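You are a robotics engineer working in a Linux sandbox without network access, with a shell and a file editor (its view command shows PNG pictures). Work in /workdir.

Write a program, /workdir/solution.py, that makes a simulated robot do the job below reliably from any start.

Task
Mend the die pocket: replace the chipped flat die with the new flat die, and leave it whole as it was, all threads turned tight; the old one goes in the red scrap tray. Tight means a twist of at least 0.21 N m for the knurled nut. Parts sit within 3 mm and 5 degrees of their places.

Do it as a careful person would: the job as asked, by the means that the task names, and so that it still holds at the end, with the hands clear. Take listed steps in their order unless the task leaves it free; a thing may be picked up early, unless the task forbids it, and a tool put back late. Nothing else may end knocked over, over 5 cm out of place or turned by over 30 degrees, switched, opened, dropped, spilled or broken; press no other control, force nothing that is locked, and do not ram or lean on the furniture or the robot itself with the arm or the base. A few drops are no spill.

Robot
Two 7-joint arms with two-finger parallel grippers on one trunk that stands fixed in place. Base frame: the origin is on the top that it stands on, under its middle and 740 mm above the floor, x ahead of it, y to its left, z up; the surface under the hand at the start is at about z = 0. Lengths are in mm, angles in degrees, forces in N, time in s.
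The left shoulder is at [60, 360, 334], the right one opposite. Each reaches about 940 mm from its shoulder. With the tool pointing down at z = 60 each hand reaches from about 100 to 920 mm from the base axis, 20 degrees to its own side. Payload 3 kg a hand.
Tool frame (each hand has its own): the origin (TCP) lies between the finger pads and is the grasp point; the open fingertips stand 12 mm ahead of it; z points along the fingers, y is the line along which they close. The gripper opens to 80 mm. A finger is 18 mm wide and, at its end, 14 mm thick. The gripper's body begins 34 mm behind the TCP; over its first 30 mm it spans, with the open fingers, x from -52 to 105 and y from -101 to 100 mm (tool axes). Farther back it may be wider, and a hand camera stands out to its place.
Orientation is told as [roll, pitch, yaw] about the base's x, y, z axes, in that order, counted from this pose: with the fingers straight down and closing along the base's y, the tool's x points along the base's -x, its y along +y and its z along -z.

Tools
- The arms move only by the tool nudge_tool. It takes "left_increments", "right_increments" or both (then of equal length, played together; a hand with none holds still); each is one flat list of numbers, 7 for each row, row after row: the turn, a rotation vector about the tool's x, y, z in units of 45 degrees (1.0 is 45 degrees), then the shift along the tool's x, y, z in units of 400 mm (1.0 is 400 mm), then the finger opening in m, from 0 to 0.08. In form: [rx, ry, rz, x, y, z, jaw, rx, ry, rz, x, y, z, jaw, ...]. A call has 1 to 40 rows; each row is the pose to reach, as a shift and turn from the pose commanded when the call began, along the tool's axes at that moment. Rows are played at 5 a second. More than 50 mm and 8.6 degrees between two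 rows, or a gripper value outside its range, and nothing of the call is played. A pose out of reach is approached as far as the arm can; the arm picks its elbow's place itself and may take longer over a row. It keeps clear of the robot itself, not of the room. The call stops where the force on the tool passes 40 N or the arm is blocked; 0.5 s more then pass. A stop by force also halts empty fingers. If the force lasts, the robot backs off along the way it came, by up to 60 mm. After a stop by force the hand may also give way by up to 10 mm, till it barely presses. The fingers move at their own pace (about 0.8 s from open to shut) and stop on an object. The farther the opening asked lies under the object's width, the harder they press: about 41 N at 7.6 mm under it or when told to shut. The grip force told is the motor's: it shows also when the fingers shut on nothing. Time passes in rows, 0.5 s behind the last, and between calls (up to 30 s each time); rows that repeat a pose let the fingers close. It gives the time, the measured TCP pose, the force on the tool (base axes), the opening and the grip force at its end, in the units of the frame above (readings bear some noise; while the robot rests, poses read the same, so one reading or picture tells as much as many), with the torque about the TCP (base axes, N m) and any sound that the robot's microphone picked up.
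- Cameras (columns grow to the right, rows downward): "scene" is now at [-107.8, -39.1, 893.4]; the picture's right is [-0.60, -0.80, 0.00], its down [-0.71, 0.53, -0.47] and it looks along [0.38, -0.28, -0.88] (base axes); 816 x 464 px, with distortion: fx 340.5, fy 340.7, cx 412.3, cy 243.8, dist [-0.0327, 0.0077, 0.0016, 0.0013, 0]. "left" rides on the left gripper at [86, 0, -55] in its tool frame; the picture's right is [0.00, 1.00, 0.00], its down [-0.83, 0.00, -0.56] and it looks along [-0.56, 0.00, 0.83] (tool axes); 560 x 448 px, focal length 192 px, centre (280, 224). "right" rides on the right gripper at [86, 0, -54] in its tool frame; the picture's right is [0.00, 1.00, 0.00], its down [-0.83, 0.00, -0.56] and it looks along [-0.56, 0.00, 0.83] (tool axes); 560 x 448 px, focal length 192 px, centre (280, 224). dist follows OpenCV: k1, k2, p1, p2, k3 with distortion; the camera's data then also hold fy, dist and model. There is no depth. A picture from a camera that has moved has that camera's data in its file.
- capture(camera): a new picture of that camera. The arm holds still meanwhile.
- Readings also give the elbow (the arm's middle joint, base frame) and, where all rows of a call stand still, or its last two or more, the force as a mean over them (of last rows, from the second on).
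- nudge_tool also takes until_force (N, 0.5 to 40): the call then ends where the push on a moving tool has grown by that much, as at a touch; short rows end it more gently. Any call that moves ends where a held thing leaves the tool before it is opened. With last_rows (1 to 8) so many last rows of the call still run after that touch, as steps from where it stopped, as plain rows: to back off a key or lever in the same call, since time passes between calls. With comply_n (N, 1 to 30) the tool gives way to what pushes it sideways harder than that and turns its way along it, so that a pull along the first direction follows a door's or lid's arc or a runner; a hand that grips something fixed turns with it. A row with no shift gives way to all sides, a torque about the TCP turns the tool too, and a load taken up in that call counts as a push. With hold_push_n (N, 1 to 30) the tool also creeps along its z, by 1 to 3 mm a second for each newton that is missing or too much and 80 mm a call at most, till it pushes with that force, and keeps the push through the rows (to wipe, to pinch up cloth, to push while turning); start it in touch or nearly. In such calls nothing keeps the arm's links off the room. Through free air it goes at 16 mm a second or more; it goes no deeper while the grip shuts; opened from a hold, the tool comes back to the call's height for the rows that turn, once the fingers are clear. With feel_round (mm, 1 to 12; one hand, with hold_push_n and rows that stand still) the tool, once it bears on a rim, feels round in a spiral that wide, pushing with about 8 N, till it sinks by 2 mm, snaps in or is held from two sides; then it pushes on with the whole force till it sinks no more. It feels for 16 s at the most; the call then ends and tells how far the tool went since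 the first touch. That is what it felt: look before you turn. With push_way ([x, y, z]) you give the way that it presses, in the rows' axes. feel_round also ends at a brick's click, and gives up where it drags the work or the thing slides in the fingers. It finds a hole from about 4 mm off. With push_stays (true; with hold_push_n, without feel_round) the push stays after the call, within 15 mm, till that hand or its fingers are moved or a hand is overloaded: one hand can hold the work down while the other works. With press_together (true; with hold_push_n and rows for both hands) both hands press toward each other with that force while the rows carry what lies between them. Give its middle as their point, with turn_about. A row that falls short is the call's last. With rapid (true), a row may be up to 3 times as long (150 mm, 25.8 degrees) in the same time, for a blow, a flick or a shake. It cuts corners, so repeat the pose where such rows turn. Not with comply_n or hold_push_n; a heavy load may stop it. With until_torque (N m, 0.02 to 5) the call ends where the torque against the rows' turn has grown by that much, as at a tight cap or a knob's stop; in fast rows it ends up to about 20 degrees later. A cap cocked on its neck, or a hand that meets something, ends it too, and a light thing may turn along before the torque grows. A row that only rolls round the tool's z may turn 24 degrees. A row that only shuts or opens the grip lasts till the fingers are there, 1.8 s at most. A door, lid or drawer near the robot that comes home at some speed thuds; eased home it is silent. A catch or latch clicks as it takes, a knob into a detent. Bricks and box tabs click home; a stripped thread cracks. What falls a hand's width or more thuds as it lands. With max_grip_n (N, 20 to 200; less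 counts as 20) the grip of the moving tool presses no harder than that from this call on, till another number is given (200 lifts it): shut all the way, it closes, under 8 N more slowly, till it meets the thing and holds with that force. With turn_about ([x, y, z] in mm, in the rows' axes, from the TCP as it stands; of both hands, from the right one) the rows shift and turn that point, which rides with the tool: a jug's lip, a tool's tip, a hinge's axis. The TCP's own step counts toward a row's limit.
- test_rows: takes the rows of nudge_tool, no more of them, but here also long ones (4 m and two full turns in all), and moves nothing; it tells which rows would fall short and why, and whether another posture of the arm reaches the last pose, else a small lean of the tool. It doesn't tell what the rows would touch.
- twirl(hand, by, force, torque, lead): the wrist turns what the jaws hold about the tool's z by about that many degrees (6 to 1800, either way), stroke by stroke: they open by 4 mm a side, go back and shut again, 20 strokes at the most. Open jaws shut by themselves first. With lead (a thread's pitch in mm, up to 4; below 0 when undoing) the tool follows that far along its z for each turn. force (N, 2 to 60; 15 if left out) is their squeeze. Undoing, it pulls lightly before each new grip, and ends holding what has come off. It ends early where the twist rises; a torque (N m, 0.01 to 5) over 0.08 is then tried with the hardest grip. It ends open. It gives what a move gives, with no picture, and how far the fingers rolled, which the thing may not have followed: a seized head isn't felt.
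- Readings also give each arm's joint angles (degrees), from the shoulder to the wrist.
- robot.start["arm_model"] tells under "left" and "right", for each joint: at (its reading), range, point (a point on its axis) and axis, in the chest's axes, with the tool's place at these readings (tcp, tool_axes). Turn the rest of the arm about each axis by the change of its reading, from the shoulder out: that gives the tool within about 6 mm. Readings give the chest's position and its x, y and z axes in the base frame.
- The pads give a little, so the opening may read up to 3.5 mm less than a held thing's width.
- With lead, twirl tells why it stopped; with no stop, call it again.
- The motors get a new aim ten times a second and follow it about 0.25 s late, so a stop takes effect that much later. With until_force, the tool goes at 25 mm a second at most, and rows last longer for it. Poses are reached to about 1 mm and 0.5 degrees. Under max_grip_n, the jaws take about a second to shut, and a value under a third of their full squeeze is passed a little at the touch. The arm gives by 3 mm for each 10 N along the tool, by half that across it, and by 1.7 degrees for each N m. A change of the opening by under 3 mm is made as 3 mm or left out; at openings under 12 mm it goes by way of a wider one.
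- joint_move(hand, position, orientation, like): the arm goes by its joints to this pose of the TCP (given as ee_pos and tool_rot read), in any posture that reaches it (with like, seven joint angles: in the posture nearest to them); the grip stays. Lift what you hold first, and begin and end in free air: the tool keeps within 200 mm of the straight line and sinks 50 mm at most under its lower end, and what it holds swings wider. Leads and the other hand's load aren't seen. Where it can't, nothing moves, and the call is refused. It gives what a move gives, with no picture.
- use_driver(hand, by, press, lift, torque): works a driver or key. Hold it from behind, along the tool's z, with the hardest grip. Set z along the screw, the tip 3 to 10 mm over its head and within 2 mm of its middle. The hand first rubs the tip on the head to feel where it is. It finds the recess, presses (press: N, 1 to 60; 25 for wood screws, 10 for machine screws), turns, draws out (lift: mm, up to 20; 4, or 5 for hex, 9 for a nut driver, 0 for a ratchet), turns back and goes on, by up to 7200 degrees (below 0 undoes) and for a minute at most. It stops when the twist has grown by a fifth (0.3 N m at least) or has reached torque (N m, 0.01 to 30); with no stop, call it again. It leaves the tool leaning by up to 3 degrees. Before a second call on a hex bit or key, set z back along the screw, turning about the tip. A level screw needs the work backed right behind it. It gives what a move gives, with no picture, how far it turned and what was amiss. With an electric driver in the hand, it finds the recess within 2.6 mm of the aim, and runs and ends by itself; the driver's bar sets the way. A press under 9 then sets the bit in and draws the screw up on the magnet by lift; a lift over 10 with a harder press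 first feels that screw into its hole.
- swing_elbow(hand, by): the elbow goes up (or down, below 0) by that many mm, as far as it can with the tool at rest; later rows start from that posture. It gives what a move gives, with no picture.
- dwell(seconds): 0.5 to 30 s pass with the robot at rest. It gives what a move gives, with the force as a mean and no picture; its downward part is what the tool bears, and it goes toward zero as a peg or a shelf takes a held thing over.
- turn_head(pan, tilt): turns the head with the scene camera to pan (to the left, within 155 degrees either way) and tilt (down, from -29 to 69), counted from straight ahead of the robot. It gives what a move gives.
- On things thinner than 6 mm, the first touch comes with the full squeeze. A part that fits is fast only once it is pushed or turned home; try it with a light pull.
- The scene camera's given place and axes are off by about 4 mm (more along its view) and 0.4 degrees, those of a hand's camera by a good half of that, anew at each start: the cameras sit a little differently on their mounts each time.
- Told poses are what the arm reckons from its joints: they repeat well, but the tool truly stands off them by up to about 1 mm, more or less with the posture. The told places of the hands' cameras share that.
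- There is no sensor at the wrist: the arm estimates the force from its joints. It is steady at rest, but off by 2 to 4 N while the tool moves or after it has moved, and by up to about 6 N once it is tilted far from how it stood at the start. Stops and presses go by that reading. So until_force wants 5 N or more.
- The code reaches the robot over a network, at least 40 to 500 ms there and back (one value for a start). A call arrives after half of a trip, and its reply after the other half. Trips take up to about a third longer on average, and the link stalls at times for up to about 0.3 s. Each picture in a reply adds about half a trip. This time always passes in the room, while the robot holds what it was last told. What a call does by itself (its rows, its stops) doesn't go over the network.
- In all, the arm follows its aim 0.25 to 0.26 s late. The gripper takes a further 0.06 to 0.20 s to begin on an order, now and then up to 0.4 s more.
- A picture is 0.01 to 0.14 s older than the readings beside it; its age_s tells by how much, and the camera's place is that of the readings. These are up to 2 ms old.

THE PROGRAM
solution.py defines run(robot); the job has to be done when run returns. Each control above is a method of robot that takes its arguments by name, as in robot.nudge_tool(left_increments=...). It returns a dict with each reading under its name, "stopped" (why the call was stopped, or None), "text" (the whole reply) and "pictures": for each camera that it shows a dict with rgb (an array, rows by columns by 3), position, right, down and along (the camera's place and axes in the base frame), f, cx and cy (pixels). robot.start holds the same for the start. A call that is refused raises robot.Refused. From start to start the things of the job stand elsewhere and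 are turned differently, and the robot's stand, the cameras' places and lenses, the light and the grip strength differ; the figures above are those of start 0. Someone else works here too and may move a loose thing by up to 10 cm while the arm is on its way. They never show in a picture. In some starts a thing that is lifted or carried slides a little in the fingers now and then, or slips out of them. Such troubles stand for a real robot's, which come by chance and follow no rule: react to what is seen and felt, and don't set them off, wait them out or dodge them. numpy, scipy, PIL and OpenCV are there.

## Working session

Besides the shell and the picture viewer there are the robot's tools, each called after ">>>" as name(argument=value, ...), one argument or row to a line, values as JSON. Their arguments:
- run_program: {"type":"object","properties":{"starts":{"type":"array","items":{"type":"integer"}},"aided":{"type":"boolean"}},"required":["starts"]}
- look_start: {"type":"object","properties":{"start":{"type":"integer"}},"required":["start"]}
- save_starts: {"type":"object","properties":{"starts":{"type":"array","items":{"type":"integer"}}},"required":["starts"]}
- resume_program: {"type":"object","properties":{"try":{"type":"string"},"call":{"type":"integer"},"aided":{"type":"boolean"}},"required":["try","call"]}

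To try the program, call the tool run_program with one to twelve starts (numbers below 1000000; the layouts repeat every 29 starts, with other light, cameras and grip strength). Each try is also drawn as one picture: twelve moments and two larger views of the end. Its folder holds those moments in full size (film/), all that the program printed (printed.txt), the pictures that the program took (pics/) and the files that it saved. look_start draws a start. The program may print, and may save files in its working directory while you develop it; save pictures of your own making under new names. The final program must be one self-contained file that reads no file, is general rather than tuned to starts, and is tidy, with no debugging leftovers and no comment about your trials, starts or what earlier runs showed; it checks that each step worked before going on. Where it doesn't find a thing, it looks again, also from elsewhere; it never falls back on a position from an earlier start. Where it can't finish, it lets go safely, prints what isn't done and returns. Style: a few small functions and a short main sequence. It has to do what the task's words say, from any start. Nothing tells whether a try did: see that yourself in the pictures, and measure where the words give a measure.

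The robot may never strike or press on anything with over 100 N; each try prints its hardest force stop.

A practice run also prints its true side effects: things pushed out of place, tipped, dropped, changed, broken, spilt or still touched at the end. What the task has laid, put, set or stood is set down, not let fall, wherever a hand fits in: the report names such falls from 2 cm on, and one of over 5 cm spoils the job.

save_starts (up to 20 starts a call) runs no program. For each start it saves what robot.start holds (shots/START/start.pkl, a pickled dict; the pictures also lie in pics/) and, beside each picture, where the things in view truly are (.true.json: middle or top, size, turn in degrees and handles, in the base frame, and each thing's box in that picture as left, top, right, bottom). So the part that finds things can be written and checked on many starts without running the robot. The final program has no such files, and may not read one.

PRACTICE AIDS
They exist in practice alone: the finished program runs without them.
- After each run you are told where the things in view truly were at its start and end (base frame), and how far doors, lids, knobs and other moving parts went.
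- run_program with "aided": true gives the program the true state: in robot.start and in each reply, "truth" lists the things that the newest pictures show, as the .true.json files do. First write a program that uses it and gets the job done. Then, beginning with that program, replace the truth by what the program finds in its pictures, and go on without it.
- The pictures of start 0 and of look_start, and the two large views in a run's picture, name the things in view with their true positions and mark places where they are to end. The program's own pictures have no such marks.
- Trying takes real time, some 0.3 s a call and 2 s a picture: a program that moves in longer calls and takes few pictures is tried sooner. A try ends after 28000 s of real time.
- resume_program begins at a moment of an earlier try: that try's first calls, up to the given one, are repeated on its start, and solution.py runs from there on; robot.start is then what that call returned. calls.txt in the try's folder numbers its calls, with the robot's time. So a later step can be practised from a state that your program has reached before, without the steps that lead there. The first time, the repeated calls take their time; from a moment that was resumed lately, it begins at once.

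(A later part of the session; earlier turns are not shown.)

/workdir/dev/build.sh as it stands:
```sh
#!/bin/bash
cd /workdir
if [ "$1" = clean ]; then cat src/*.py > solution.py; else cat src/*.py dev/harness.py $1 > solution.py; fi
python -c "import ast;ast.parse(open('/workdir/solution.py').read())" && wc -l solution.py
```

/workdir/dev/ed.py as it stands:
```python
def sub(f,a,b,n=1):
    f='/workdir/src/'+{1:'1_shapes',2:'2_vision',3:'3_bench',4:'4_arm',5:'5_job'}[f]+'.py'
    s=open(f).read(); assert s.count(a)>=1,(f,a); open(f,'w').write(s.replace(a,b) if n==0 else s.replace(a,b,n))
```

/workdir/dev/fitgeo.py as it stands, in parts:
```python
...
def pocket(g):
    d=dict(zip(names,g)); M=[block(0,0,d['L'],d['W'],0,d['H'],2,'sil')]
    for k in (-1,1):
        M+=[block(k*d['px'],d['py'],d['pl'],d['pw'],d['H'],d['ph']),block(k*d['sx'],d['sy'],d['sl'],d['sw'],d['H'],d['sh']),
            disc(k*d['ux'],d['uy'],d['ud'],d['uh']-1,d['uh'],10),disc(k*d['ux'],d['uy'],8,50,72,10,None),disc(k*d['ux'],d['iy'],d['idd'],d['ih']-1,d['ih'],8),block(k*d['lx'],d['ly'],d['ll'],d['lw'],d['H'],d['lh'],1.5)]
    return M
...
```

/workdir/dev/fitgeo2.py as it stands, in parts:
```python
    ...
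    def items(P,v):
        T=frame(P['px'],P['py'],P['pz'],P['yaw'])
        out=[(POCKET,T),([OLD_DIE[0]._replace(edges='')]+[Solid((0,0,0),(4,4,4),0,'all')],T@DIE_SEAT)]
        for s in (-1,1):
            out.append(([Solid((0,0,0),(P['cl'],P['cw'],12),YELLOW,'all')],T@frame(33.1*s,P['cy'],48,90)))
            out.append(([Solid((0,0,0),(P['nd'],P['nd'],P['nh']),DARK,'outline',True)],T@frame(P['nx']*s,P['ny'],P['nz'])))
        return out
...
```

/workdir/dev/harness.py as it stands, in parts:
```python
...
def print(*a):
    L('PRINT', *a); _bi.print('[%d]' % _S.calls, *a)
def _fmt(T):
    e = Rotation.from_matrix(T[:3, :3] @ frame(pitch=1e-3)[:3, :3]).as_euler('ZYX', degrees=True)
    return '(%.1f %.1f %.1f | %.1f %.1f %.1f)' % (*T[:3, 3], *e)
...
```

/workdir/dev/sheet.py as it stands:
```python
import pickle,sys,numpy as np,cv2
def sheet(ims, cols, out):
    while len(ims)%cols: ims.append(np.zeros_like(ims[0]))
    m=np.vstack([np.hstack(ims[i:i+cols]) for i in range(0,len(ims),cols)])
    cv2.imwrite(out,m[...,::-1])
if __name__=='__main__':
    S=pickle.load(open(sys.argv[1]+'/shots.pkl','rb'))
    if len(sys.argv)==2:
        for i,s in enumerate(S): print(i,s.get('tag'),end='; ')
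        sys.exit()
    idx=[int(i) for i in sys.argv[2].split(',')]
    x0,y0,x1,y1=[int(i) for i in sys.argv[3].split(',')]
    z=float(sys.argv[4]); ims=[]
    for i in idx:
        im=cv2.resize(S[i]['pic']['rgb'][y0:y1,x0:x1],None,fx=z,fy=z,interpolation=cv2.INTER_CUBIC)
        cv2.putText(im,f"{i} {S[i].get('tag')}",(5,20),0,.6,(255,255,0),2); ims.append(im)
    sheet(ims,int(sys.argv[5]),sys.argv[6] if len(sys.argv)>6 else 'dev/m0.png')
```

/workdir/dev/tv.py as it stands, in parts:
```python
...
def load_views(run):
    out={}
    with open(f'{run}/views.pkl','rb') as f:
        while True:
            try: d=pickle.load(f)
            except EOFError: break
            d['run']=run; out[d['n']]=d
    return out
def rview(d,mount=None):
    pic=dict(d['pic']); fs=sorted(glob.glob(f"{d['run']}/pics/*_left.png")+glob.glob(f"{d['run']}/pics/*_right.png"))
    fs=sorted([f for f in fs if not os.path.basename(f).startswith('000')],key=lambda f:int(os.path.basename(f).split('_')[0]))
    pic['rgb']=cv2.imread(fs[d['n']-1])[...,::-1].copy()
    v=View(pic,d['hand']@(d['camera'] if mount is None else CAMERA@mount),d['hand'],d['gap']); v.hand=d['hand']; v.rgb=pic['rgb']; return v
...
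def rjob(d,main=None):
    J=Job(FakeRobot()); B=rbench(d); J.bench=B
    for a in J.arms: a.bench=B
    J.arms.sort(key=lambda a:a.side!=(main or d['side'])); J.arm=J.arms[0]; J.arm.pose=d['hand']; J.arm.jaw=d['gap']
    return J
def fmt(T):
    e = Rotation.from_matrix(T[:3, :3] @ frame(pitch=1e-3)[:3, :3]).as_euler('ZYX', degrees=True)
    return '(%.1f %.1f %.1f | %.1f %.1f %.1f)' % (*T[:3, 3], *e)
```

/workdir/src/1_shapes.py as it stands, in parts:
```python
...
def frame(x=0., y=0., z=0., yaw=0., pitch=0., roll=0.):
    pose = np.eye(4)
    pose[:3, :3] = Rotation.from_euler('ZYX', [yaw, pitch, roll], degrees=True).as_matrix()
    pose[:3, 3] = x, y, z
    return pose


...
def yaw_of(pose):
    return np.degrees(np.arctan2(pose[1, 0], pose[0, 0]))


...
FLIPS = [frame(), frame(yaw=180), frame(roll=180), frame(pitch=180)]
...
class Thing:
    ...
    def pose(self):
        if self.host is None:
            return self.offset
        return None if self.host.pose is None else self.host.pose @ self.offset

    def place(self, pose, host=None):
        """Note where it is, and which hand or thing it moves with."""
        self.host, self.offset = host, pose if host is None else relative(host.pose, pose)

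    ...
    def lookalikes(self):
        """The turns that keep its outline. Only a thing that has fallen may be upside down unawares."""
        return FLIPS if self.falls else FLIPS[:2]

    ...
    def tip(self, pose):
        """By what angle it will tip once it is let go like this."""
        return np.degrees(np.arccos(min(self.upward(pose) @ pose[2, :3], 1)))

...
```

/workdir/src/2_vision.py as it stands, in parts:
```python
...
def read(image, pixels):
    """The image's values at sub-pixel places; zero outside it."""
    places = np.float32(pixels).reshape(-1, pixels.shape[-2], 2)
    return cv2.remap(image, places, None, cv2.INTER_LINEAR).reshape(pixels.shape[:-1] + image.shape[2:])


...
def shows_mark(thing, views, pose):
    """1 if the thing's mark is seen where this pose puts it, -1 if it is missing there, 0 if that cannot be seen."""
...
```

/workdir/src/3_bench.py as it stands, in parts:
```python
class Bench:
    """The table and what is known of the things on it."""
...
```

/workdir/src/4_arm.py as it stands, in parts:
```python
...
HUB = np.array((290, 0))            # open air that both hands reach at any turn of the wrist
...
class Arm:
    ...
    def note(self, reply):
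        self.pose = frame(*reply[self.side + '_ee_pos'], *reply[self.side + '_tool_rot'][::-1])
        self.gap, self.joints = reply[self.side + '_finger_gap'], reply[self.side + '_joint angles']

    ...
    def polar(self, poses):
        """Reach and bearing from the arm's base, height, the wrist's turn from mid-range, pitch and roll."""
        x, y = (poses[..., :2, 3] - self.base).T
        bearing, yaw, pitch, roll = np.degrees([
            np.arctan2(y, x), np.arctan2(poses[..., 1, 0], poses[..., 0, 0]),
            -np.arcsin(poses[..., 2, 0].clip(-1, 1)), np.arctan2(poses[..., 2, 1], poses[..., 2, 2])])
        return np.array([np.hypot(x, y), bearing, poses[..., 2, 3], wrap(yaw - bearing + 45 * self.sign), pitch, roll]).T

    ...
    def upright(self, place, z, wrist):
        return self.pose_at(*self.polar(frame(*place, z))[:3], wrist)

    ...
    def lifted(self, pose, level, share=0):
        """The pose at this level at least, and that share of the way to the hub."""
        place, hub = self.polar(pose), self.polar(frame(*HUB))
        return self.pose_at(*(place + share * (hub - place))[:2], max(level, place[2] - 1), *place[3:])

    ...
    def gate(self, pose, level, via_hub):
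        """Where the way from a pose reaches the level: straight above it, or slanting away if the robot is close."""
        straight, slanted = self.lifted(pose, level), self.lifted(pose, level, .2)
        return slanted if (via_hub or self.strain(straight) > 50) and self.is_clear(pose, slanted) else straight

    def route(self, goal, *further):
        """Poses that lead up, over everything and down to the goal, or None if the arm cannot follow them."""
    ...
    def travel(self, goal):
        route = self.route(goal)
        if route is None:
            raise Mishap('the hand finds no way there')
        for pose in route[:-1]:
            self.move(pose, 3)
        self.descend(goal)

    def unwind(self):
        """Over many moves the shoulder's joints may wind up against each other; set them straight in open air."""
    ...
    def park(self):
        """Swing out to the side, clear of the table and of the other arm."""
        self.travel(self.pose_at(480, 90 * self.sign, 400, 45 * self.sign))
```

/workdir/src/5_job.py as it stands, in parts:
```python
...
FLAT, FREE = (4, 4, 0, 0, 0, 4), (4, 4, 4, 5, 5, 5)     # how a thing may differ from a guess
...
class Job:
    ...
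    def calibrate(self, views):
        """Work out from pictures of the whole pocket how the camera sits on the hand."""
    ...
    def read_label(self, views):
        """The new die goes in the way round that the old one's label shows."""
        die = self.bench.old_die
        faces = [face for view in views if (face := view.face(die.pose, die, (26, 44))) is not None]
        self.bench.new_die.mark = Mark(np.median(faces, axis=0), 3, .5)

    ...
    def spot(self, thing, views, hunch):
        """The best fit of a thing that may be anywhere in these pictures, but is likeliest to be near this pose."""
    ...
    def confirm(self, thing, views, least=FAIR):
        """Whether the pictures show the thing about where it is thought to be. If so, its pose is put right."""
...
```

```bash
cd /workdir && cat > /tmp/e.py <<'E'
import sys; sys.path.insert(0,'dev')
from ed import sub
sub(1,"""    def lookalikes(self):
        \"\"\"The turns that keep its outline. Only a thing that has fallen may be upside down unawares.\"\"\"
        return FLIPS if self.falls else FLIPS[:2]

""","")
sub(5,"guess @ thing.lookalikes()]","guess @ FLIPS[:4 if thing.loose else 2]]")
sub(5,"""        before = thing.pose
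        fit = self.bench.fit(thing, views, before @ (thing.lookalikes() if thing.mark else FLIPS[:1]),
                             FLAT if thing.tip(before) < 2 else FREE, .1, mount_give=self.arm.mount_give)
""","""        before, flips = thing.pose, FLIPS[:1 if thing.mark is None else 4 if thing.falls else 2]
        fit = self.bench.fit(thing, views, before @ flips, FLAT if thing.tip(before) < 2 else FREE, .1,
                             mount_give=self.arm.mount_give)
""")
sub(4,"""            route[1:1] = [self.lifted(pose, level, 1) for pose in (self.pose, goal) if via_hub]
""","""            route[1:1] = [self.upright(HUB, gate[2, 3], self.polar(gate)[3]) for gate in route if via_hub]
""")
sub(4,"""        \"\"\"Over many moves the shoulder's joints may wind up against each other; set them straight in open air.\"\"\"
        if abs(self.joints[2]) > 60:
            self.travel(self.upright(HUB, 260, 0))
            straight = [-self.sign * self.polar(self.pose)[1], 0, 0, 140, 0, 50, self.joints[6]]
            with suppress(self.robot.Refused):
                self.note(self.robot.joint_move(hand=self.side, position=self.pose[:3, 3].tolist(),
                                                orientation=[0, 0, float(yaw_of(self.pose))], like=straight))
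""","""        \"\"\"Over many moves the joints may wind up against each other; set them straight in open air.\"\"\"
        if abs(self.joints[2]) > 60 or abs(self.joints[4]) > 130 or self.joints[5] < 0:
            home = self.upright(HUB, 260, 0)
            if self.route(home):
                self.travel(home)
            straight = [-self.sign * self.polar(home)[1], 0, 0, 140, 0, 50, 45 * self.sign]
            with suppress(self.robot.Refused):
                self.note(self.robot.joint_move(hand=self.side, position=home[:3, 3].tolist(),
                                                orientation=[0, 0, float(yaw_of(home))], like=straight))
""")
E
python /tmp/e.py; grep -h "JOINT_MOVE" runs/04*/log.txt runs/038*/log.txt | awk '{$1="";$2="";print}' | sort | uniq | head -30
```

```text
  JOINT_MOVE [27.2, -17.5, 30.3, 146.6, 11.3, 49.1, -53.5]
  JOINT_MOVE [27.6, -17.0, 29.9, 146.2, 10.9, 49.2, -53.5]
  JOINT_MOVE [27.6, -17.3, 29.7, 146.5, 11.6, 49.2, -53.6]
  JOINT_MOVE [27.8, -17.2, 29.7, 146.3, 10.9, 49.4, -53.2]
  JOINT_MOVE [28.3, -17.0, 29.0, 146.2, 11.0, 49.4, -53.5]
  JOINT_MOVE [31.0, -16.6, 26.6, 146.4, 9.4, 49.1, -51.7]
  JOINT_MOVE [31.2, -16.8, 26.2, 146.7, 9.9, 48.7, -52.2]
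  JOINT_MOVE [38.2, -15.7, 19.3, 146.4, 6.8, 48.5, -50.0]
  JOINT_MOVE [42.0, -15.5, 15.5, 146.5, 5.4, 48.6, -48.9]
  JOINT_MOVE [44.6, -15.4, 12.7, 146.8, 4.6, 48.2, -48.6]
  JOINT_MOVE [44.7, -15.4, 12.8, 146.5, 4.3, 48.7, -48.4]
  JOINT_MOVE [44.8, -15.4, 12.6, 146.6, 4.4, 48.3, -48.2]
  JOINT_MOVE [44.8, -15.5, 12.5, 146.8, 4.4, 48.3, -48.7]
  JOINT_MOVE [44.9, -15.3, 12.5, 146.7, 4.3, 48.2, -48.3]
  JOINT_MOVE [45.3, -15.6, 12.2, 146.9, 4.1, 48.2, -48.3]
  JOINT_MOVE [55.3, -14.9, 2.1, 146.5, 0.4, 48.4, -45.6]
  JOINT_MOVE [55.6, -15.1, 1.7, 146.8, 0.6, 48.2, -45.6]
  JOINT_MOVE [56.0, -14.8, 1.4, 146.5, 0.3, 48.3, -45.6]
  JOINT_MOVE [56.1, -15.3, 1.4, 146.6, 0.1, 48.6, -45.2]
  JOINT_MOVE [56.2, -15.0, 1.3, 146.8, 0.4, 48.0, -45.3]
  JOINT_MOVE [56.2, -15.3, 1.0, 146.9, 0.3, 48.0, -45.5]
  JOINT_MOVE [56.3, -15.4, 0.9, 146.9, 0.4, 48.6, -45.7]
  JOINT_MOVE [56.4, -14.9, 1.0, 146.6, 0.2, 48.2, -45.3]
  JOINT_MOVE [56.4, -15.0, 0.9, 146.6, 0.5, 48.6, -45.3]
  JOINT_MOVE [56.4, -15.0, 1.1, 146.7, 0.2, 48.2, -45.2]
  JOINT_MOVE [56.4, -15.0, 1.2, 146.6, 0.0, 48.4, -44.3]
  JOINT_MOVE [56.4, -15.0, 1.2, 146.7, 0.4, 48.2, -44.9]
  JOINT_MOVE [56.7, -14.8, 0.8, 146.5, 0.4, 48.5, -45.3]
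  JOINT_MOVE [58.4, -15.0, -0.9, 146.5, -0.6, 48.6, -44.6]
  JOINT_MOVE [58.4, -15.1, -0.9, 146.7, -0.4, 48.4, -45.0]
```

```bash
cd /workdir && python - <<'E'
import sys; sys.path.insert(0,'dev')
from ed import sub
sub(4,"140, 0, 50, 45 * self.sign]","140, 0, 50, -45]")
E
n=$(grep -n "PRINT Trying" runs/042_start206/log.txt | head -1 | cut -d: -f1); sed -n "$((n-10)),$((n+3))p" runs/042_start206/log.txt | cut -c1-260; echo; grep -A9 -m2 "twirl" runs/042_start207/log.txt | cut -c1-220 | head -12
```

```text
 420   602    move r 8  [334.7, -120.5, 78.7] [-0.1, -0.2, 159.5] F [0.1, 0.7, -0.3] Mz 0.25 gap 40.5 0.1 J 7 6 31 162 -13 13 -110 
 421   605    move r 8  [334.2, -120.5, 78.1] [0.0, 0.0, 5.1] F [-3.0, 2.4, 0.2] Mz 0.06 gap 26.5 48.5 J 28 5 12 162 -5 13 40 
 422   607    move r 8  [334.5, -120.3, 78.6] [-0.1, -0.1, 160.1] F [-0.1, -0.8, -0.1] Mz 0.14 gap 40.5 0.1 J 6 6 32 162 -14 13 -109 
 423   620    twirl 120 [334.7, -120.7, 78.3] [0.1, -0.1, 130.9] the twist at the wrist rose to the torque asked for ['fingers rolled: 21.0', 'strokes: 2']
 424   622    move r 5  [334.7, -119.9, 77.2] [0.0, 0.0, 160.1] F [-0.5, 0.3, 0.4] Mz 0.17 gap 41.7 0.0 J 6 7 31 162 -15 13 -108 
 425   623    move r 3  [334.6, -119.9, 77.0] [0.1, 0.0, 116.0] F [0.3, 1.4, -0.3] Mz 0.59 gap 26.9 48.1 J 13 6 25 162 -12 13 -66 
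 426   625    move r 3  [334.4, -119.9, 76.7] [0.1, 0.0, 160.4] F [-0.2, 0.2, -0.5] Mz 0.25 gap 39.8 0.2 J 6 7 32 162 -16 13 -108 
 427   637    twirl 120 [334.0, -119.8, 76.4] [0.1, 0.0, 150.3] the twist at the wrist rose to the torque asked for ['fingers rolled: 2.0', 'strokes: 2']
 428   638    move r 2  [334.3, -120.0, 77.5] [0.1, 0.0, 160.2] F [-0.4, -0.4, -1.2] Mz 0.05 gap 39.8 0.0 J 6 7 32 162 -15 13 -108 
 429   640    move r 3  [334.0, -120.0, 77.7] [0.1, 0.0, 149.6] F [0.4, 0.6, 1.3] Mz 0.15 gap 26.5 47.5 J 7 6 31 162 -14 13 -98 stopped in row 3 (right hand): the force on the tool passed its limit at 40 N (the readings are from after the stop); the commanded 
 429   640 PRINT Trying again: stopped in row 3 (right hand): the force on the tool passed its limit at 40 N (the readings are from after the stop); the commanded pose is now the measured one.
 429   640 BACK_OFF nut
 430   641    move r 2  [334.0, -120.0, 77.7] [0.1, 0.0, 149.0] F [0.4, 0.3, 0.7] Mz 0.01 gap 34.5 0.1 J 7 6 30 162 -14 13 -98 
 432   642    move r 2  [334.2, -120.3, 119.5] [0.0, -0.1, 149.0] F [0.5, 0.0, 0.2] Mz -0.06 gap 34.5 0.1 J 6 -5 37 163 8 21 -114 

 393   666    twirl 120 [201.4, -40.4, 78.4] [0.0, 0.2, -60.4] the twist at the wrist rose to the torque asked for ['fingers rolled: 27.0', 'strokes: 2']
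 394   667    move l 1  [201.5, -40.1, 76.6] [0.0, 0.2, -56.1] F [1.1, -0.2, 0.5] Mz -0.13 gap 39.6 0.0 J 64 12 6 151 -4 18 17 
 395   669    move l 3  [201.0, -39.9, 76.8] [0.0, 0.2, -100.7] F [-1.6, -2.0, 0.6] Mz 0.33 gap 26.9 40.3 J 55 12 13 151 -10 18 -23 
 396   671    move l 3  [201.5, -39.7, 76.4] [-0.1, 0.2, -55.9] F [-0.2, 0.2, 1.1] Mz -0.06 gap 39.8 0.0 J 63 12 7 151 -4 17 18 
 397   684    twirl 120 [201.3, -40.2, 76.2] [0.0, 0.2, -67.8] the twist at the wrist rose to the torque asked for ['fingers rolled: 11.0', 'strokes: 2']
 398   685    move l 2  [201.5, -40.1, 76.7] [0.0, 0.2, -56.1] F [-0.7, -0.6, 0.7] Mz -0.09 gap 39.7 0.0 J 62 12 7 151 -5 17 18 
 399   686    move l 3  [201.0, -40.2, 76.6] [-0.1, 0.3, -100.5] F [-1.1, 1.3, 3.5] Mz 0.23 gap 26.8 39.6 J 53 12 15 151 -11 18 -22 
 400   688    move l 3  [201.6, -40.4, 77.5] [-0.1, -0.1, -55.8] F [0.6, 0.4, 0.9] Mz -0.05 gap 39.7 0.0 J 61 12 8 151 -6 17 19 
 401   689    move l 2  [201.0, -40.2, 119.7] [-0.1, -0.2, -56.3] F [0.3, 0.1, 0.7] Mz -0.06 gap 39.7 0.1 J 60 4 11 152 -2 24 16 
 402   689   fit die pocket views [64] q 0.73 (166.3 -50.3 8.0 | -137.8 0.0 0.0) moved [0.2 0.7 0. ] ERR [ 0.3 -0.3  0. ] yaw 0.2 tilt 0  
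 402   689   fit nut views [64] q 0.93 (201.1 -39.6 73.0 | -137.8 0.0 0.0) moved [-0.6  0.4  0. ] ERR [0.1 0.4 0. ] yaw - tilt 0  
 402   689 SCREW_ON nut
```

```bash
cd /workdir && cat > dev/p_stuck.py <<'E'
def _run(robot):
    robot.start.setdefault('arm_model', {s: {'point': [[60, 360 * k, 334]]} for s, k in (('left', 1), ('right', -1))})
    job = Job(robot); job.arms.reverse(); arm = job.arm = job.arms[0]
    job.bench.pocket.place(frame(304.9, -115.3, 8, 131.9))
    print(arm.joints, _fmt(arm.pose))
    arm.unwind()
    print(arm.joints, _fmt(arm.pose))
    for pitch, yaw in ((-35, -29), (-35, 148), (55, -29), (55, 148), (-45, 60), (45, -120)):
        try:
            arm.travel(frame(433, 27, 130, yaw, pitch))
        except Mishap as m:
            print('mishap', m)
        print(pitch, yaw, arm.joints, _fmt(arm.pose))
    arm.park()
E
dev/build.sh dev/p_stuck.py; grep -n "nudge\|test" runs/042_start208/calls.txt | sed -n 1,2p; awk '$1>=518 && $1<=523' runs/042_start208/calls.txt | cut -c1-120
```

```text
1415 solution.py
1:1 0.1 s test_rows
2:2 1.3 s nudge_tool
518 727.7 s test_rows
519 728.5 s nudge_tool
520 729.7 s nudge_tool
521 735.8 s nudge_tool
522 736.8 s nudge_tool
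523 736.9 s test_rows
```

>>> resume_program(
  try="042_start208",
  call=522,
  aided=true,
)

```text
start 208: the program ran to its end; ended at 802 s after 27 calls; force stops 0; side effects: none; picture: runs/043_start208/film.png
truly, at the start (base frame, mm): die pocket middle [330.0, -93.0, 37.0], turned 132.0 degrees; flat die middle [264.0, 75.0, 17.0], turned 102.0 degrees; die clamp middle [340.0, -129.0, 56.0], turned 132.0 degrees; die clamp middle [296.0, -80.0, 56.0], turned 132.0 degrees; knurled nut middle [340.0, -128.0, 70.0], turned 132.0 degrees; knurled nut middle [296.0, -79.0, 70.0], turned 132.0 degrees; chipped flat die middle [335.0, -89.0, 33.0], turned 132.0 degrees; red scrap tray top [114.0, -132.0, 4.0], turned -75.0 degrees
truly, at the end (base frame, mm): die pocket middle [330.0, -93.0, 37.0], turned 132.0 degrees; flat die middle [431.0, 29.0, 45.0], turned -30.0 degrees; die clamp middle [160.0, 89.0, 6.0], turned -180.0 degrees; die clamp middle [370.0, 240.0, 6.0], turned 150.0 degrees; knurled nut middle [340.0, 120.0, 8.0], turned 64.0 degrees; knurled nut middle [400.0, -301.0, 8.0], turned -29.0 degrees; chipped flat die middle [106.0, -109.0, 21.0], turned 104.0 degrees; red scrap tray top [114.0, -132.0, 4.0], turned -75.0 degrees
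[0] [-1.8, 38.8, 44.4, 120.8, -163.8, -32.7, 71.7] (288.4 0.7 123.4 | 130.7 -34.7 -0.6)
[3] [56.0, -15.0, 1.5, 146.7, 0.4, 48.4, -45.4] (289.6 0.1 259.5 | 102.6 0.1 -0.0)
[6] -35 -29 [89.8, 22.2, -37.5, 130.8, -40.6, 34.2, 118.5] (432.4 27.1 130.3 | -29.1 -35.0 -0.1)
[13] -35 148 [47.9, 24.0, -11.2, 118.6, 43.1, 60.9, -140.7] (432.8 27.3 129.2 | 148.4 -34.9 0.2)
[16] 55 -29 [61.5, 37.8, -34.4, 108.0, 61.6, 91.3, 25.9] (432.7 27.3 129.9 | -29.0 55.2 0.2)
[18] 55 148 [90.3, 27.1, -31.7, 126.0, -57.4, 51.6, -41.7] (432.7 26.3 129.9 | 148.7 55.3 0.5)
[20] -45 60 [47.9, 16.2, 0.0, 131.9, 146.4, 15.3, -155.5] (433.1 26.9 130.1 | 59.5 -45.4 0.1)
[24] 45 -120 [-21.6, 38.0, 57.9, 128.9, -157.8, 9.8, -64.0] (433.2 26.3 128.5 | -120.2 44.9 -0.4)
t recent call last):
  File "solution.py", line 1398, in run
    try: _run(_Robot(robot))
         ~~~~^^^^^^^^^^^^^^^
  File "solution.py", line 1415, in _run
    arm.park()
    ~~~~~~~~^^
  File "solution.py", line 730, in park
    self.travel(self.pose_at(480, 90 * self.sign, 400, 45 * self.sign))
    ~~~~~~~~~~~^^^^^^^^^^^^^^^^^^^^^^^^^^^^^^^^^^^^^^^^^^^^^^^^^^^^^^^^
  File "solution.py", line 710, in travel
    self.move(pose, 3)
    ~~~~~~~~~^^^^^^^^^
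  File "solution.py", line 673, in move
    self.play(poses[:25])
    ~~~~~~~~~^^^^^^^^^^^^
  File "solution.py", line 657, in play
    raise self.snag(stop or 'the hand does not get there')
<run_path>.Mishap: the hand does not get there

calls 27 views 0 tests 10 clock 802 wall 333 cpu 1
```

```bash
cd /workdir && cat dev/sim.py | head -40; dev/build.sh && python - <<'E'
exec(open('/workdir/dev/tv.py').read())
D=load_views('runs/042_start208'); J=rjob(D[1]); B=J.bench=Bench()
for a in J.arms: a.bench=B
B.pocket.place(D[5]['things'][0]); B.tray.place(D[13]['things'][1])
views=[rview(D[n]) for n in range(1,5)]
J.arm.camera=D[1]['camera']; J.calibrate(views); J.read_label(views)
B.new_die.place(D[44]['things'][2])
for n in (44,45,46): print(J.confirm(B.new_die,[rview(D[n])]),fmt(B.new_die.pose), shows_mark(B.new_die,[rview(D[n])],B.new_die.pose))
vs=[rview(D[n]) for n in range(5,9)]; B.new_die.place(D[5]['things'][2]); f=J.spot(B.new_die,vs,B.new_die.pose); print(f.quality,fmt(f.pose))
E
```

```text
import sys; sys.path.insert(0,'/workdir/dev')
from tv import *
import re, collections, warnings
def overviews():
    d={}
    for f in sorted(glob.glob('/workdir/runs/*/pics/*_scene.png')):
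        m=re.search(r'runs/(\d+)_start(\d+)/pics/(\d+)_',f)
        if m and int(m.group(3))>0 and int(m.group(1))>=19: d[int(m.group(2))%29]=f
    return d
def oview(f):
    p=json.load(open(f[:-3]+'json')); p['rgb']=cv2.imread(f)[...,::-1].copy(); v=View(p,told_pose(p))
    lens=np.array([[v.focal,0,v.centre[0]],[0,v.focal,v.centre[1]],[0,0,1]]); v.rgb=cv2.undistort(p['rgb'],lens,np.array(p['dist'],float)); return v
def truth(n):
    out={}
    for x in glob.glob(f'/workdir/shots/{n}/pics/*.true.json'):
        d=json.load(open(x))
        for t in (d if isinstance(d,list) else d['things']):
            if 'centre' in t: out[t['name']]=t
    return out
def setup(n,f):
    J=Job(FakeRobot()); B=J.bench; B.measure(oview(f)); T=truth(n)
    for th,name,z in ((B.pocket,'die pocket',8),(B.tray,'scrap tray',13),(B.new_die,'flat die',17)):
        if name not in T: return None
        th.place(frame(*T[name]['centre'][:2],z,T[name]['yaw']))
    work=[B.pocket.pose@frame(x,0,60,yaw) for x in (-35,35) for yaw in range(0,360,20)]
    J.arms.sort(key=lambda a:a.strain(work).clip(0,100).sum()); J.arm=J.arms[0]
    def use(arm):
        if arm is not J.arm: J.arm.pose=J.arm.pose_at(480,90*J.arm.sign,400,45*J.arm.sign)
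        J.arm=arm
    J.use=use
    for a in J.arms: a.pose=a.pose_at(480,90*a.sign,400,45*a.sign); a.jaw=40
    return J
def carry(J,part,goal,log,limit=8):
    for k in range(limit):
        if J.has_arrived(part,goal): part.trail.clear(); return k
        t=time.time(); g=J.choose_grip(part,goal)
        if g is None:
            for a in J.arms:
                J.use(a); dr=J.choose_drag(a,part)
                if dr: break
1401 solution.py
True (263.6 74.4 17.0 | 102.1 0.0 0.0) 1.0
True (263.2 75.4 17.0 | 102.1 0.0 0.0) 1.0
True (263.4 75.1 17.0 | 102.3 0.0 0.0) 1.0
0.7422839506172839 (263.5 74.3 17.0 | 102.2 0.0 0.0)
```

>>> run_program(
  starts=[215,216,217,218,219,220,221,222,223,224,225,226],
  aided=true,
)

```text
start 215: the program ran to its end; ended at 1081 s after 535 calls; force stops 0; side effects: none; picture: runs/044_start215/film.png
truly, at the start (base frame, mm): die pocket middle [276.0, -87.0, 37.0], turned -161.0 degrees; flat die middle [102.0, -171.0, 17.0], turned 158.0 degrees; die clamp middle [313.0, -92.0, 56.0], turned -161.0 degrees; die clamp middle [250.0, -113.0, 56.0], turned -161.0 degrees; knurled nut middle [313.0, -91.0, 70.0], turned -161.0 degrees; knurled nut middle [250.0, -112.0, 70.0], turned -161.0 degrees; chipped flat die middle [274.0, -81.0, 33.0], turned -161.0 degrees; red scrap tray top [350.0, 130.0, 4.0], turned -90.0 degrees; leaflet middle [538.0, -48.0, 133.0], turned -93.0 degrees; job card middle [610.0, 320.0, 0.0], turned -103.0 degrees; leaflet middle [891.0, -120.0, 133.0], turned 90.0 degrees; scrap tray middle [350.0, 130.0, 15.0], turned -90.0 degrees
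truly, at the end (base frame, mm): die pocket middle [276.0, -88.0, 37.0], turned -162.0 degrees; flat die middle [274.0, -81.0, 33.0], turned -162.0 degrees; die clamp middle [313.0, -94.0, 56.0], turned -163.0 degrees; die clamp middle [250.0, -114.0, 56.0], turned -162.0 degrees; knurled nut middle [312.0, -93.0, 70.0], turned 114.0 degrees; knurled nut middle [249.0, -113.0, 70.0], turned 97.0 degrees; chipped flat die middle [352.0, 130.0, 21.0], turned -90.0 degrees; red scrap tray top [350.0, 130.0, 4.0], turned -90.0 degrees
[166] Trying again: the nut slipped out of the fingers.
[528] The die pocket is mended.
calls 535 views 83 tests 104 clock 1080 wall 593 cpu 25

start 216: the program ran to its end; ended at 1016 s after 520 calls; force stops 0; side effects: none; picture: runs/044_start216/film.png
truly, at the start (base frame, mm): die pocket middle [308.0, -77.0, 37.0], turned -54.0 degrees; flat die middle [116.0, -179.0, 17.0], turned -119.0 degrees; die clamp middle [303.0, -40.0, 56.0], turned -54.0 degrees; die clamp middle [341.0, -93.0, 56.0], turned -54.0 degrees; knurled nut middle [302.0, -41.0, 70.0], turned -54.0 degrees; knurled nut middle [341.0, -94.0, 70.0], turned -54.0 degrees; chipped flat die middle [303.0, -80.0, 33.0], turned -54.0 degrees; red scrap tray top [350.0, 130.0, 4.0], turned -90.0 degrees; leaflet middle [555.0, -190.0, 133.0], turned -78.0 degrees; job card middle [610.0, 320.0, 0.0], turned -103.0 degrees; scrap tray middle [350.0, 130.0, 15.0], turned -90.0 degrees; leaflet middle [891.0, -120.0, 133.0], turned 90.0 degrees
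truly, at the end (base frame, mm): die pocket middle [307.0, -75.0, 37.0], turned -55.0 degrees; flat die middle [302.0, -78.0, 33.0], turned -55.0 degrees; die clamp middle [303.0, -38.0, 56.0], turned -56.0 degrees; die clamp middle [340.0, -92.0, 56.0], turned -56.0 degrees; knurled nut middle [302.0, -38.0, 70.0], turned -151.0 degrees; knurled nut middle [339.0, -93.0, 70.0], turned -167.0 degrees; chipped flat die middle [352.0, 130.0, 21.0], turned -91.0 degrees; red scrap tray top [350.0, 130.0, 4.0], turned -90.0 degrees
[514] The die pocket is mended.
calls 520 views 78 tests 105 clock 1016 wall 562 cpu 32

start 217: the program ran to its end; ended at 1082 s after 785 calls; force stops 0; side effects: none; picture: runs/044_start217/film.png
truly, at the start (base frame, mm): die pocket middle [276.0, 0.0, 37.0], turned -138.0 degrees; flat die middle [187.0, -292.0, 17.0], turned 127.0 degrees; die clamp middle [311.0, 10.0, 56.0], turned -138.0 degrees; die clamp middle [263.0, -35.0, 56.0], turned -138.0 degrees; knurled nut middle [311.0, 10.0, 70.0], turned -138.0 degrees; knurled nut middle [262.0, -34.0, 70.0], turned -138.0 degrees; chipped flat die middle [272.0, 4.0, 33.0], turned -138.0 degrees; red scrap tray top [400.0, 180.0, 4.0], turned -90.0 degrees; leaflet middle [591.0, 64.0, 133.0], turned -98.0 degrees; job card middle [660.0, 370.0, 0.0], turned -103.0 degrees; leaflet middle [941.0, -70.0, 133.0], turned 90.0 degrees; scrap tray middle [400.0, 180.0, 15.0], turned -90.0 degrees
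truly, at the end (base frame, mm): die pocket middle [275.0, 3.0, 37.0], turned -138.0 degrees; flat die middle [271.0, 8.0, 33.0], turned -138.0 degrees; die clamp middle [312.0, 13.0, 56.0], turned -138.0 degrees; die clamp middle [262.0, -31.0, 56.0], turned -139.0 degrees; knurled nut middle [310.0, 13.0, 70.0], turned 122.0 degrees; knurled nut middle [261.0, -31.0, 70.0], turned 140.0 degrees; chipped flat die middle [402.0, 180.0, 21.0], turned -90.0 degrees; red scrap tray top [400.0, 180.0, 4.0], turned -90.0 degrees
[307] Trying again: the hand does not get there.
[779] The die pocket is mended.
calls 785 views 90 tests 332 clock 1082 wall 670 cpu 33

start 218: the program ran to its end; ended at 857 s after 525 calls; force stops 0; side effects: none; picture: runs/044_start218/film.png
truly, at the start (base frame, mm): die pocket middle [314.0, -74.0, 37.0], turned -115.0 degrees; flat die middle [166.0, -70.0, 17.0], turned -87.0 degrees; die clamp middle [344.0, -52.0, 56.0], turned -115.0 degrees; die clamp middle [316.0, -112.0, 56.0], turned -115.0 degrees; knurled nut middle [343.0, -51.0, 70.0], turned -115.0 degrees; knurled nut middle [315.0, -111.0, 70.0], turned -115.0 degrees; chipped flat die middle [309.0, -72.0, 33.0], turned -115.0 degrees; red scrap tray top [350.0, 180.0, 4.0], turned -90.0 degrees; leaflet middle [541.0, -154.0, 133.0], turned -85.0 degrees; job card middle [610.0, 370.0, 0.0], turned -103.0 degrees; scrap tray middle [350.0, 180.0, 15.0], turned -90.0 degrees; leaflet middle [891.0, -70.0, 133.0], turned 90.0 degrees
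truly, at the end (base frame, mm): die pocket middle [313.0, -70.0, 37.0], turned -116.0 degrees; flat die middle [308.0, -68.0, 33.0], turned -116.0 degrees; die clamp middle [343.0, -48.0, 56.0], turned -116.0 degrees; die clamp middle [314.0, -108.0, 56.0], turned -116.0 degrees; knurled nut middle [342.0, -48.0, 70.0], turned 151.0 degrees; knurled nut middle [313.0, -107.0, 70.0], turned 167.0 degrees; chipped flat die middle [352.0, 180.0, 21.0], turned -90.0 degrees; red scrap tray top [350.0, 180.0, 4.0], turned -90.0 degrees
[105] Trying again: the nut slipped out of the fingers.
[220] Trying again: the clamp slipped out of the fingers.
[519] The die pocket is mended.
calls 525 views 83 tests 112 clock 857 wall 528 cpu 30

start 219: the program ran to its end; ended at 878 s after 492 calls; force stops 0; side effects: none; picture: runs/044_start219/film.png
truly, at the start (base frame, mm): die pocket middle [279.0, -132.0, 37.0], turned -47.0 degrees; flat die middle [337.0, -326.0, 17.0], turned 89.0 degrees; die clamp middle [269.0, -97.0, 56.0], turned -47.0 degrees; die clamp middle [314.0, -145.0, 56.0], turned -47.0 degrees; knurled nut middle [268.0, -97.0, 70.0], turned -47.0 degrees; knurled nut middle [313.0, -146.0, 70.0], turned -47.0 degrees; chipped flat die middle [275.0, -137.0, 33.0], turned -47.0 degrees; red scrap tray top [330.0, 52.0, 4.0], turned -11.0 degrees; leaflet middle [634.0, -157.0, 133.0], turned -91.0 degrees; scrap tray middle [330.0, 52.0, 15.0], turned -11.0 degrees
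truly, at the end (base frame, mm): die pocket middle [280.0, -130.0, 37.0], turned -49.0 degrees; flat die middle [275.0, -134.0, 33.0], turned -49.0 degrees; die clamp middle [271.0, -94.0, 56.0], turned -49.0 degrees; die clamp middle [314.0, -143.0, 56.0], turned -48.0 degrees; knurled nut middle [270.0, -95.0, 70.0], turned -144.0 degrees; knurled nut middle [314.0, -144.0, 70.0], turned -132.0 degrees; chipped flat die middle [331.0, 54.0, 21.0], turned -11.0 degrees; red scrap tray top [330.0, 52.0, 4.0], turned -11.0 degrees
[486] The die pocket is mended.
calls 492 views 74 tests 90 clock 878 wall 528 cpu 25

start 220: the program ran to its end; ended at 939 s after 500 calls; force stops 0; side effects: none; picture: runs/044_start220/film.png
truly, at the start (base frame, mm): die pocket middle [466.0, -286.0, 37.0], turned -82.0 degrees; flat die middle [237.0, -194.0, 17.0], turned 2.0 degrees; die clamp middle [478.0, -251.0, 56.0], turned -82.0 degrees; die clamp middle [487.0, -316.0, 56.0], turned -82.0 degrees; knurled nut middle [477.0, -251.0, 70.0], turned -82.0 degrees; knurled nut middle [486.0, -316.0, 70.0], turned -82.0 degrees; chipped flat die middle [460.0, -287.0, 33.0], turned -82.0 degrees; red scrap tray top [278.0, -46.0, 4.0], turned -138.0 degrees; leaflet middle [647.0, -124.0, 133.0], turned -91.0 degrees; scrap tray middle [278.0, -46.0, 15.0], turned -138.0 degrees; leaflet middle [941.0, -170.0, 133.0], turned 90.0 degrees
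truly, at the end (base frame, mm): die pocket middle [462.0, -286.0, 37.0], turned -84.0 degrees; flat die middle [457.0, -287.0, 33.0], turned -84.0 degrees; die clamp middle [476.0, -252.0, 56.0], turned -84.0 degrees; die clamp middle [483.0, -317.0, 56.0], turned -84.0 degrees; knurled nut middle [475.0, -252.0, 70.0], turned 134.0 degrees; knurled nut middle [482.0, -317.0, 70.0], turned 118.0 degrees; chipped flat die middle [278.0, -45.0, 21.0], turned -138.0 degrees; red scrap tray top [278.0, -46.0, 4.0], turned -138.0 degrees
[494] The die pocket is mended.
calls 500 views 74 tests 94 clock 939 wall 546 cpu 27

start 221: the program ran to its end; ended at 1029 s after 572 calls; force stops 1, the hardest at 40 N; side effects: none; picture: runs/044_start221/film.png
truly, at the start (base frame, mm): die pocket middle [222.0, 3.0, 37.0], turned -103.0 degrees; flat die middle [80.0, -178.0, 17.0], turned 2.0 degrees; die clamp middle [246.0, 31.0, 56.0], turned -103.0 degrees; die clamp middle [232.0, -33.0, 56.0], turned -103.0 degrees; knurled nut middle [245.0, 32.0, 70.0], turned -103.0 degrees; knurled nut middle [231.0, -33.0, 70.0], turned -103.0 degrees; chipped flat die middle [216.0, 4.0, 33.0], turned -103.0 degrees; red scrap tray top [400.0, 180.0, 4.0], turned -90.0 degrees; leaflet middle [661.0, -83.0, 133.0], turned -91.0 degrees; job card middle [660.0, 370.0, 0.0], turned -103.0 degrees; scrap tray middle [400.0, 180.0, 15.0], turned -90.0 degrees
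truly, at the end (base frame, mm): die pocket middle [223.0, 1.0, 37.0], turned -104.0 degrees; flat die middle [217.0, 3.0, 33.0], turned -104.0 degrees; die clamp middle [248.0, 29.0, 56.0], turned -104.0 degrees; die clamp middle [232.0, -35.0, 56.0], turned -104.0 degrees; knurled nut middle [247.0, 29.0, 70.0], turned 164.0 degrees; knurled nut middle [231.0, -35.0, 70.0], turned 160.0 degrees; chipped flat die middle [400.0, 180.0, 21.0], turned -90.0 degrees; red scrap tray top [400.0, 181.0, 4.0], turned -90.0 degrees
[525] Trying again: stopped in row 3 (right hand): the force on the tool passed its limit at 40 N (the readings are from after the stop); the commanded pose is now the measured one.
[566] The die pocket is mended.
calls 572 views 88 tests 115 clock 1029 wall 605 cpu 39

start 222: the program ran to its end; ended at 813 s after 490 calls; force stops 0; side effects: none; picture: runs/044_start222/film.png
truly, at the start (base frame, mm): die pocket middle [438.0, -118.0, 37.0], turned -147.0 degrees; flat die middle [287.0, -205.0, 17.0], turned -156.0 degrees; die clamp middle [475.0, -114.0, 56.0], turned -147.0 degrees; die clamp middle [420.0, -150.0, 56.0], turned -147.0 degrees; knurled nut middle [475.0, -113.0, 70.0], turned -147.0 degrees; knurled nut middle [419.0, -150.0, 70.0], turned -147.0 degrees; chipped flat die middle [435.0, -113.0, 33.0], turned -147.0 degrees; red scrap tray top [400.0, 130.0, 4.0], turned -90.0 degrees; job card middle [660.0, 320.0, 0.0], turned -103.0 degrees; leaflet middle [644.0, -44.0, 133.0], turned -89.0 degrees; scrap tray middle [400.0, 130.0, 15.0], turned -90.0 degrees
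truly, at the end (base frame, mm): die pocket middle [436.0, -120.0, 37.0], turned -148.0 degrees; flat die middle [433.0, -115.0, 33.0], turned -148.0 degrees; die clamp middle [473.0, -117.0, 56.0], turned -148.0 degrees; die clamp middle [417.0, -152.0, 56.0], turned -148.0 degrees; knurled nut middle [472.0, -116.0, 70.0], turned 105.0 degrees; knurled nut middle [416.0, -151.0, 70.0], turned 89.0 degrees; chipped flat die middle [401.0, 131.0, 21.0], turned -89.0 degrees; red scrap tray top [400.0, 130.0, 4.0], turned -90.0 degrees
[484] The die pocket is mended.
calls 490 views 74 tests 94 clock 813 wall 493 cpu 29

start 223: the program ran to its end; ended at 929 s after 536 calls; force stops 0; side effects: none; picture: runs/044_start223/film.png
truly, at the start (base frame, mm): die pocket middle [192.0, -110.0, 37.0], turned -123.0 degrees; flat die middle [369.0, -200.0, 17.0], turned -81.0 degrees; die clamp middle [224.0, -91.0, 56.0], turned -123.0 degrees; die clamp middle [188.0, -147.0, 56.0], turned -123.0 degrees; knurled nut middle [223.0, -91.0, 70.0], turned -123.0 degrees; knurled nut middle [187.0, -146.0, 70.0], turned -123.0 degrees; chipped flat die middle [186.0, -107.0, 33.0], turned -123.0 degrees; red scrap tray top [400.0, 80.0, 4.0], turned -90.0 degrees; leaflet middle [572.0, -240.0, 133.0], turned -80.0 degrees; job card middle [660.0, 270.0, 0.0], turned -103.0 degrees; scrap tray middle [400.0, 80.0, 15.0], turned -90.0 degrees; leaflet middle [941.0, -170.0, 133.0], turned 90.0 degrees
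truly, at the end (base frame, mm): die pocket middle [191.0, -109.0, 37.0], turned -123.0 degrees; flat die middle [185.0, -105.0, 33.0], turned -123.0 degrees; die clamp middle [223.0, -91.0, 56.0], turned -123.0 degrees; die clamp middle [187.0, -146.0, 56.0], turned -124.0 degrees; knurled nut middle [222.0, -90.0, 70.0], turned 126.0 degrees; knurled nut middle [186.0, -145.0, 70.0], turned 101.0 degrees; chipped flat die middle [401.0, 79.0, 21.0], turned -91.0 degrees; red scrap tray top [400.0, 80.0, 4.0], turned -90.0 degrees
[525] The die pocket is mended.
calls 536 views 83 tests 113 clock 929 wall 557 cpu 44

start 224: the program ran to its end; ended at 894 s after 484 calls; force stops 0; side effects: none; picture: runs/044_start224/film.png
truly, at the start (base frame, mm): die pocket middle [200.0, -127.0, 37.0], turned -112.0 degrees; flat die middle [336.0, -127.0, 17.0], turned -25.0 degrees; die clamp middle [228.0, -102.0, 56.0], turned -112.0 degrees; die clamp middle [204.0, -164.0, 56.0], turned -112.0 degrees; knurled nut middle [228.0, -102.0, 70.0], turned -112.0 degrees; knurled nut middle [203.0, -163.0, 70.0], turned -112.0 degrees; chipped flat die middle [195.0, -124.0, 33.0], turned -112.0 degrees; red scrap tray top [400.0, 180.0, 4.0], turned -90.0 degrees; leaflet middle [609.0, -98.0, 133.0], turned -103.0 degrees; scrap tray middle [400.0, 180.0, 15.0], turned -90.0 degrees
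truly, at the end (base frame, mm): die pocket middle [197.0, -119.0, 37.0], turned -116.0 degrees; flat die middle [192.0, -116.0, 33.0], turned -117.0 degrees; die clamp middle [227.0, -97.0, 56.0], turned -116.0 degrees; die clamp middle [198.0, -156.0, 56.0], turned -116.0 degrees; knurled nut middle [226.0, -97.0, 70.0], turned 154.0 degrees; knurled nut middle [197.0, -156.0, 70.0], turned 177.0 degrees; chipped flat die middle [402.0, 180.0, 21.0], turned -91.0 degrees; red scrap tray top [400.0, 180.0, 4.0], turned -90.0 degrees
[478] The die pocket is mended.
calls 484 views 75 tests 88 clock 894 wall 550 cpu 27

start 225: the program ran to its end; ended at 1157 s after 702 calls; force stops 0; side effects: none; picture: runs/044_start225/film.png
truly, at the start (base frame, mm): die pocket middle [215.0, -186.0, 37.0], turned -95.0 degrees; flat die middle [324.0, -475.0, 17.0], turned -77.0 degrees; die clamp middle [234.0, -154.0, 56.0], turned -95.0 degrees; die clamp middle [229.0, -220.0, 56.0], turned -95.0 degrees; knurled nut middle [233.0, -154.0, 70.0], turned -95.0 degrees; knurled nut middle [228.0, -220.0, 70.0], turned -95.0 degrees; chipped flat die middle [209.0, -185.0, 33.0], turned -95.0 degrees; red scrap tray top [400.0, 80.0, 4.0], turned -90.0 degrees; leaflet middle [571.0, -137.0, 133.0], turned -91.0 degrees; scrap tray middle [400.0, 80.0, 15.0], turned -90.0 degrees; leaflet middle [941.0, -170.0, 133.0], turned 90.0 degrees
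truly, at the end (base frame, mm): die pocket middle [214.0, -185.0, 37.0], turned -97.0 degrees; flat die middle [208.0, -184.0, 33.0], turned -96.0 degrees; die clamp middle [235.0, -154.0, 56.0], turned -96.0 degrees; die clamp middle [228.0, -219.0, 56.0], turned -97.0 degrees; knurled nut middle [234.0, -154.0, 70.0], turned 167.0 degrees; knurled nut middle [227.0, -220.0, 70.0], turned -156.0 degrees; chipped flat die middle [403.0, 78.0, 21.0], turned -62.0 degrees; red scrap tray top [400.0, 80.0, 4.0], turned -90.0 degrees
[303] Trying again: the new die slipped out of the fingers.
[693] The die pocket is mended.
calls 702 views 113 tests 170 clock 1157 wall 711 cpu 70

start 226: the program ran to its end; ended at 839 s after 491 calls; force stops 0; side effects: none; picture: runs/044_start226/film.png
truly, at the start (base frame, mm): die pocket middle [392.0, -119.0, 37.0], turned -157.0 degrees; flat die middle [142.0, -6.0, 17.0], turned -136.0 degrees; die clamp middle [429.0, -121.0, 56.0], turned -157.0 degrees; die clamp middle [368.0, -147.0, 56.0], turned -157.0 degrees; knurled nut middle [428.0, -120.0, 70.0], turned -157.0 degrees; knurled nut middle [368.0, -146.0, 70.0], turned -157.0 degrees; chipped flat die middle [389.0, -113.0, 33.0], turned -157.0 degrees; red scrap tray top [400.0, 180.0, 4.0], turned -90.0 degrees; leaflet middle [619.0, -182.0, 133.0], turned -97.0 degrees; scrap tray middle [400.0, 180.0, 15.0], turned -90.0 degrees; job card middle [660.0, 370.0, 0.0], turned -103.0 degrees
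truly, at the end (base frame, mm): die pocket middle [392.0, -120.0, 37.0], turned -159.0 degrees; flat die middle [390.0, -114.0, 33.0], turned -159.0 degrees; die clamp middle [430.0, -124.0, 56.0], turned -160.0 degrees; die clamp middle [368.0, -148.0, 56.0], turned -159.0 degrees; knurled nut middle [429.0, -123.0, 70.0], turned 111.0 degrees; knurled nut middle [367.0, -147.0, 70.0], turned 107.0 degrees; chipped flat die middle [402.0, 179.0, 21.0], turned -90.0 degrees; red scrap tray top [400.0, 180.0, 4.0], turned -90.0 degrees
[484] The die pocket is mended.
calls 491 views 74 tests 90 clock 839 wall 510 cpu 26
```

```bash
cd /workdir && cat > dev/t_drift.py <<'E'
import sys; sys.path.insert(0,'/workdir/dev')
from tv import *
for r in sys.argv[1:]:
    D=load_views('runs/'+r); last=None; out=[]
    ev={}
    for l in open(f'runs/{r}/log.txt'):
        p=l.split()
        if len(p)>2 and p[2] in('UNSCREW','SCREW_ON','PUT','LIFT','APPROACH'): ev[int(p[0])]=' '.join(p[2:4])
    for n,d in D.items():
        t=next((t for t in d['truth'] if t['name']=='die pocket' and 'centre' in t),None)
        if t:
            s=(*t['centre'][:2],t['yaw'])
            if s!=last: out.append('%d[%s]%s'%(d['call'],ev.get(max([k for k in ev if k<d['call']],default=0),''),s)); last=s
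    print(r,*out)
E
python dev/t_drift.py 044_start224 044_start220 044_start218 044_start226; ls runs/044_start224 runs/044_start224/film
```

```text
044_start224 15[](200.0, -127.0, -112.0) 104[LIFT nut](201.0, -127.0, -112.0) 267[PUT new](200.0, -125.0, -113.0) 293[PUT clamp](201.0, -125.0, -113.0) 319[PUT clamp](197.0, -121.0, -115.0) 390[APPROACH nut](197.0, -120.0, -116.0) 461[APPROACH nut](197.0, -119.0, -116.0)
044_start220 14[](466.0, -286.0, -82.0) 118[LIFT nut](466.0, -285.0, -82.0) 281[PUT new](465.0, -285.0, -82.0) 331[PUT clamp](462.0, -285.0, -82.0) 402[APPROACH nut](462.0, -285.0, -83.0) 472[APPROACH nut](462.0, -286.0, -84.0)
044_start218 14[](314.0, -74.0, -115.0) 102[LIFT nut](315.0, -74.0, -115.0) 345[PUT clamp](314.0, -73.0, -115.0) 416[APPROACH nut](314.0, -71.0, -115.0) 439[PUT nut](313.0, -71.0, -115.0) 486[APPROACH nut](313.0, -70.0, -116.0)
044_start226 14[](392.0, -119.0, -157.0) 395[APPROACH nut](392.0, -120.0, -158.0) 467[APPROACH nut](392.0, -120.0, -159.0)
runs/044_start224:
calls.txt
film
film.png
log.txt
pics
printed.txt
solution.py
views.pkl

runs/044_start224/film:
00_0s.png
01_47s.png
02_73s.png
03_112s.png
04_160s.png
05_203s.png
06_285s.png
07_356s.png
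08_501s.png
09_702s.png
10_780s.png
11_894s.png
```

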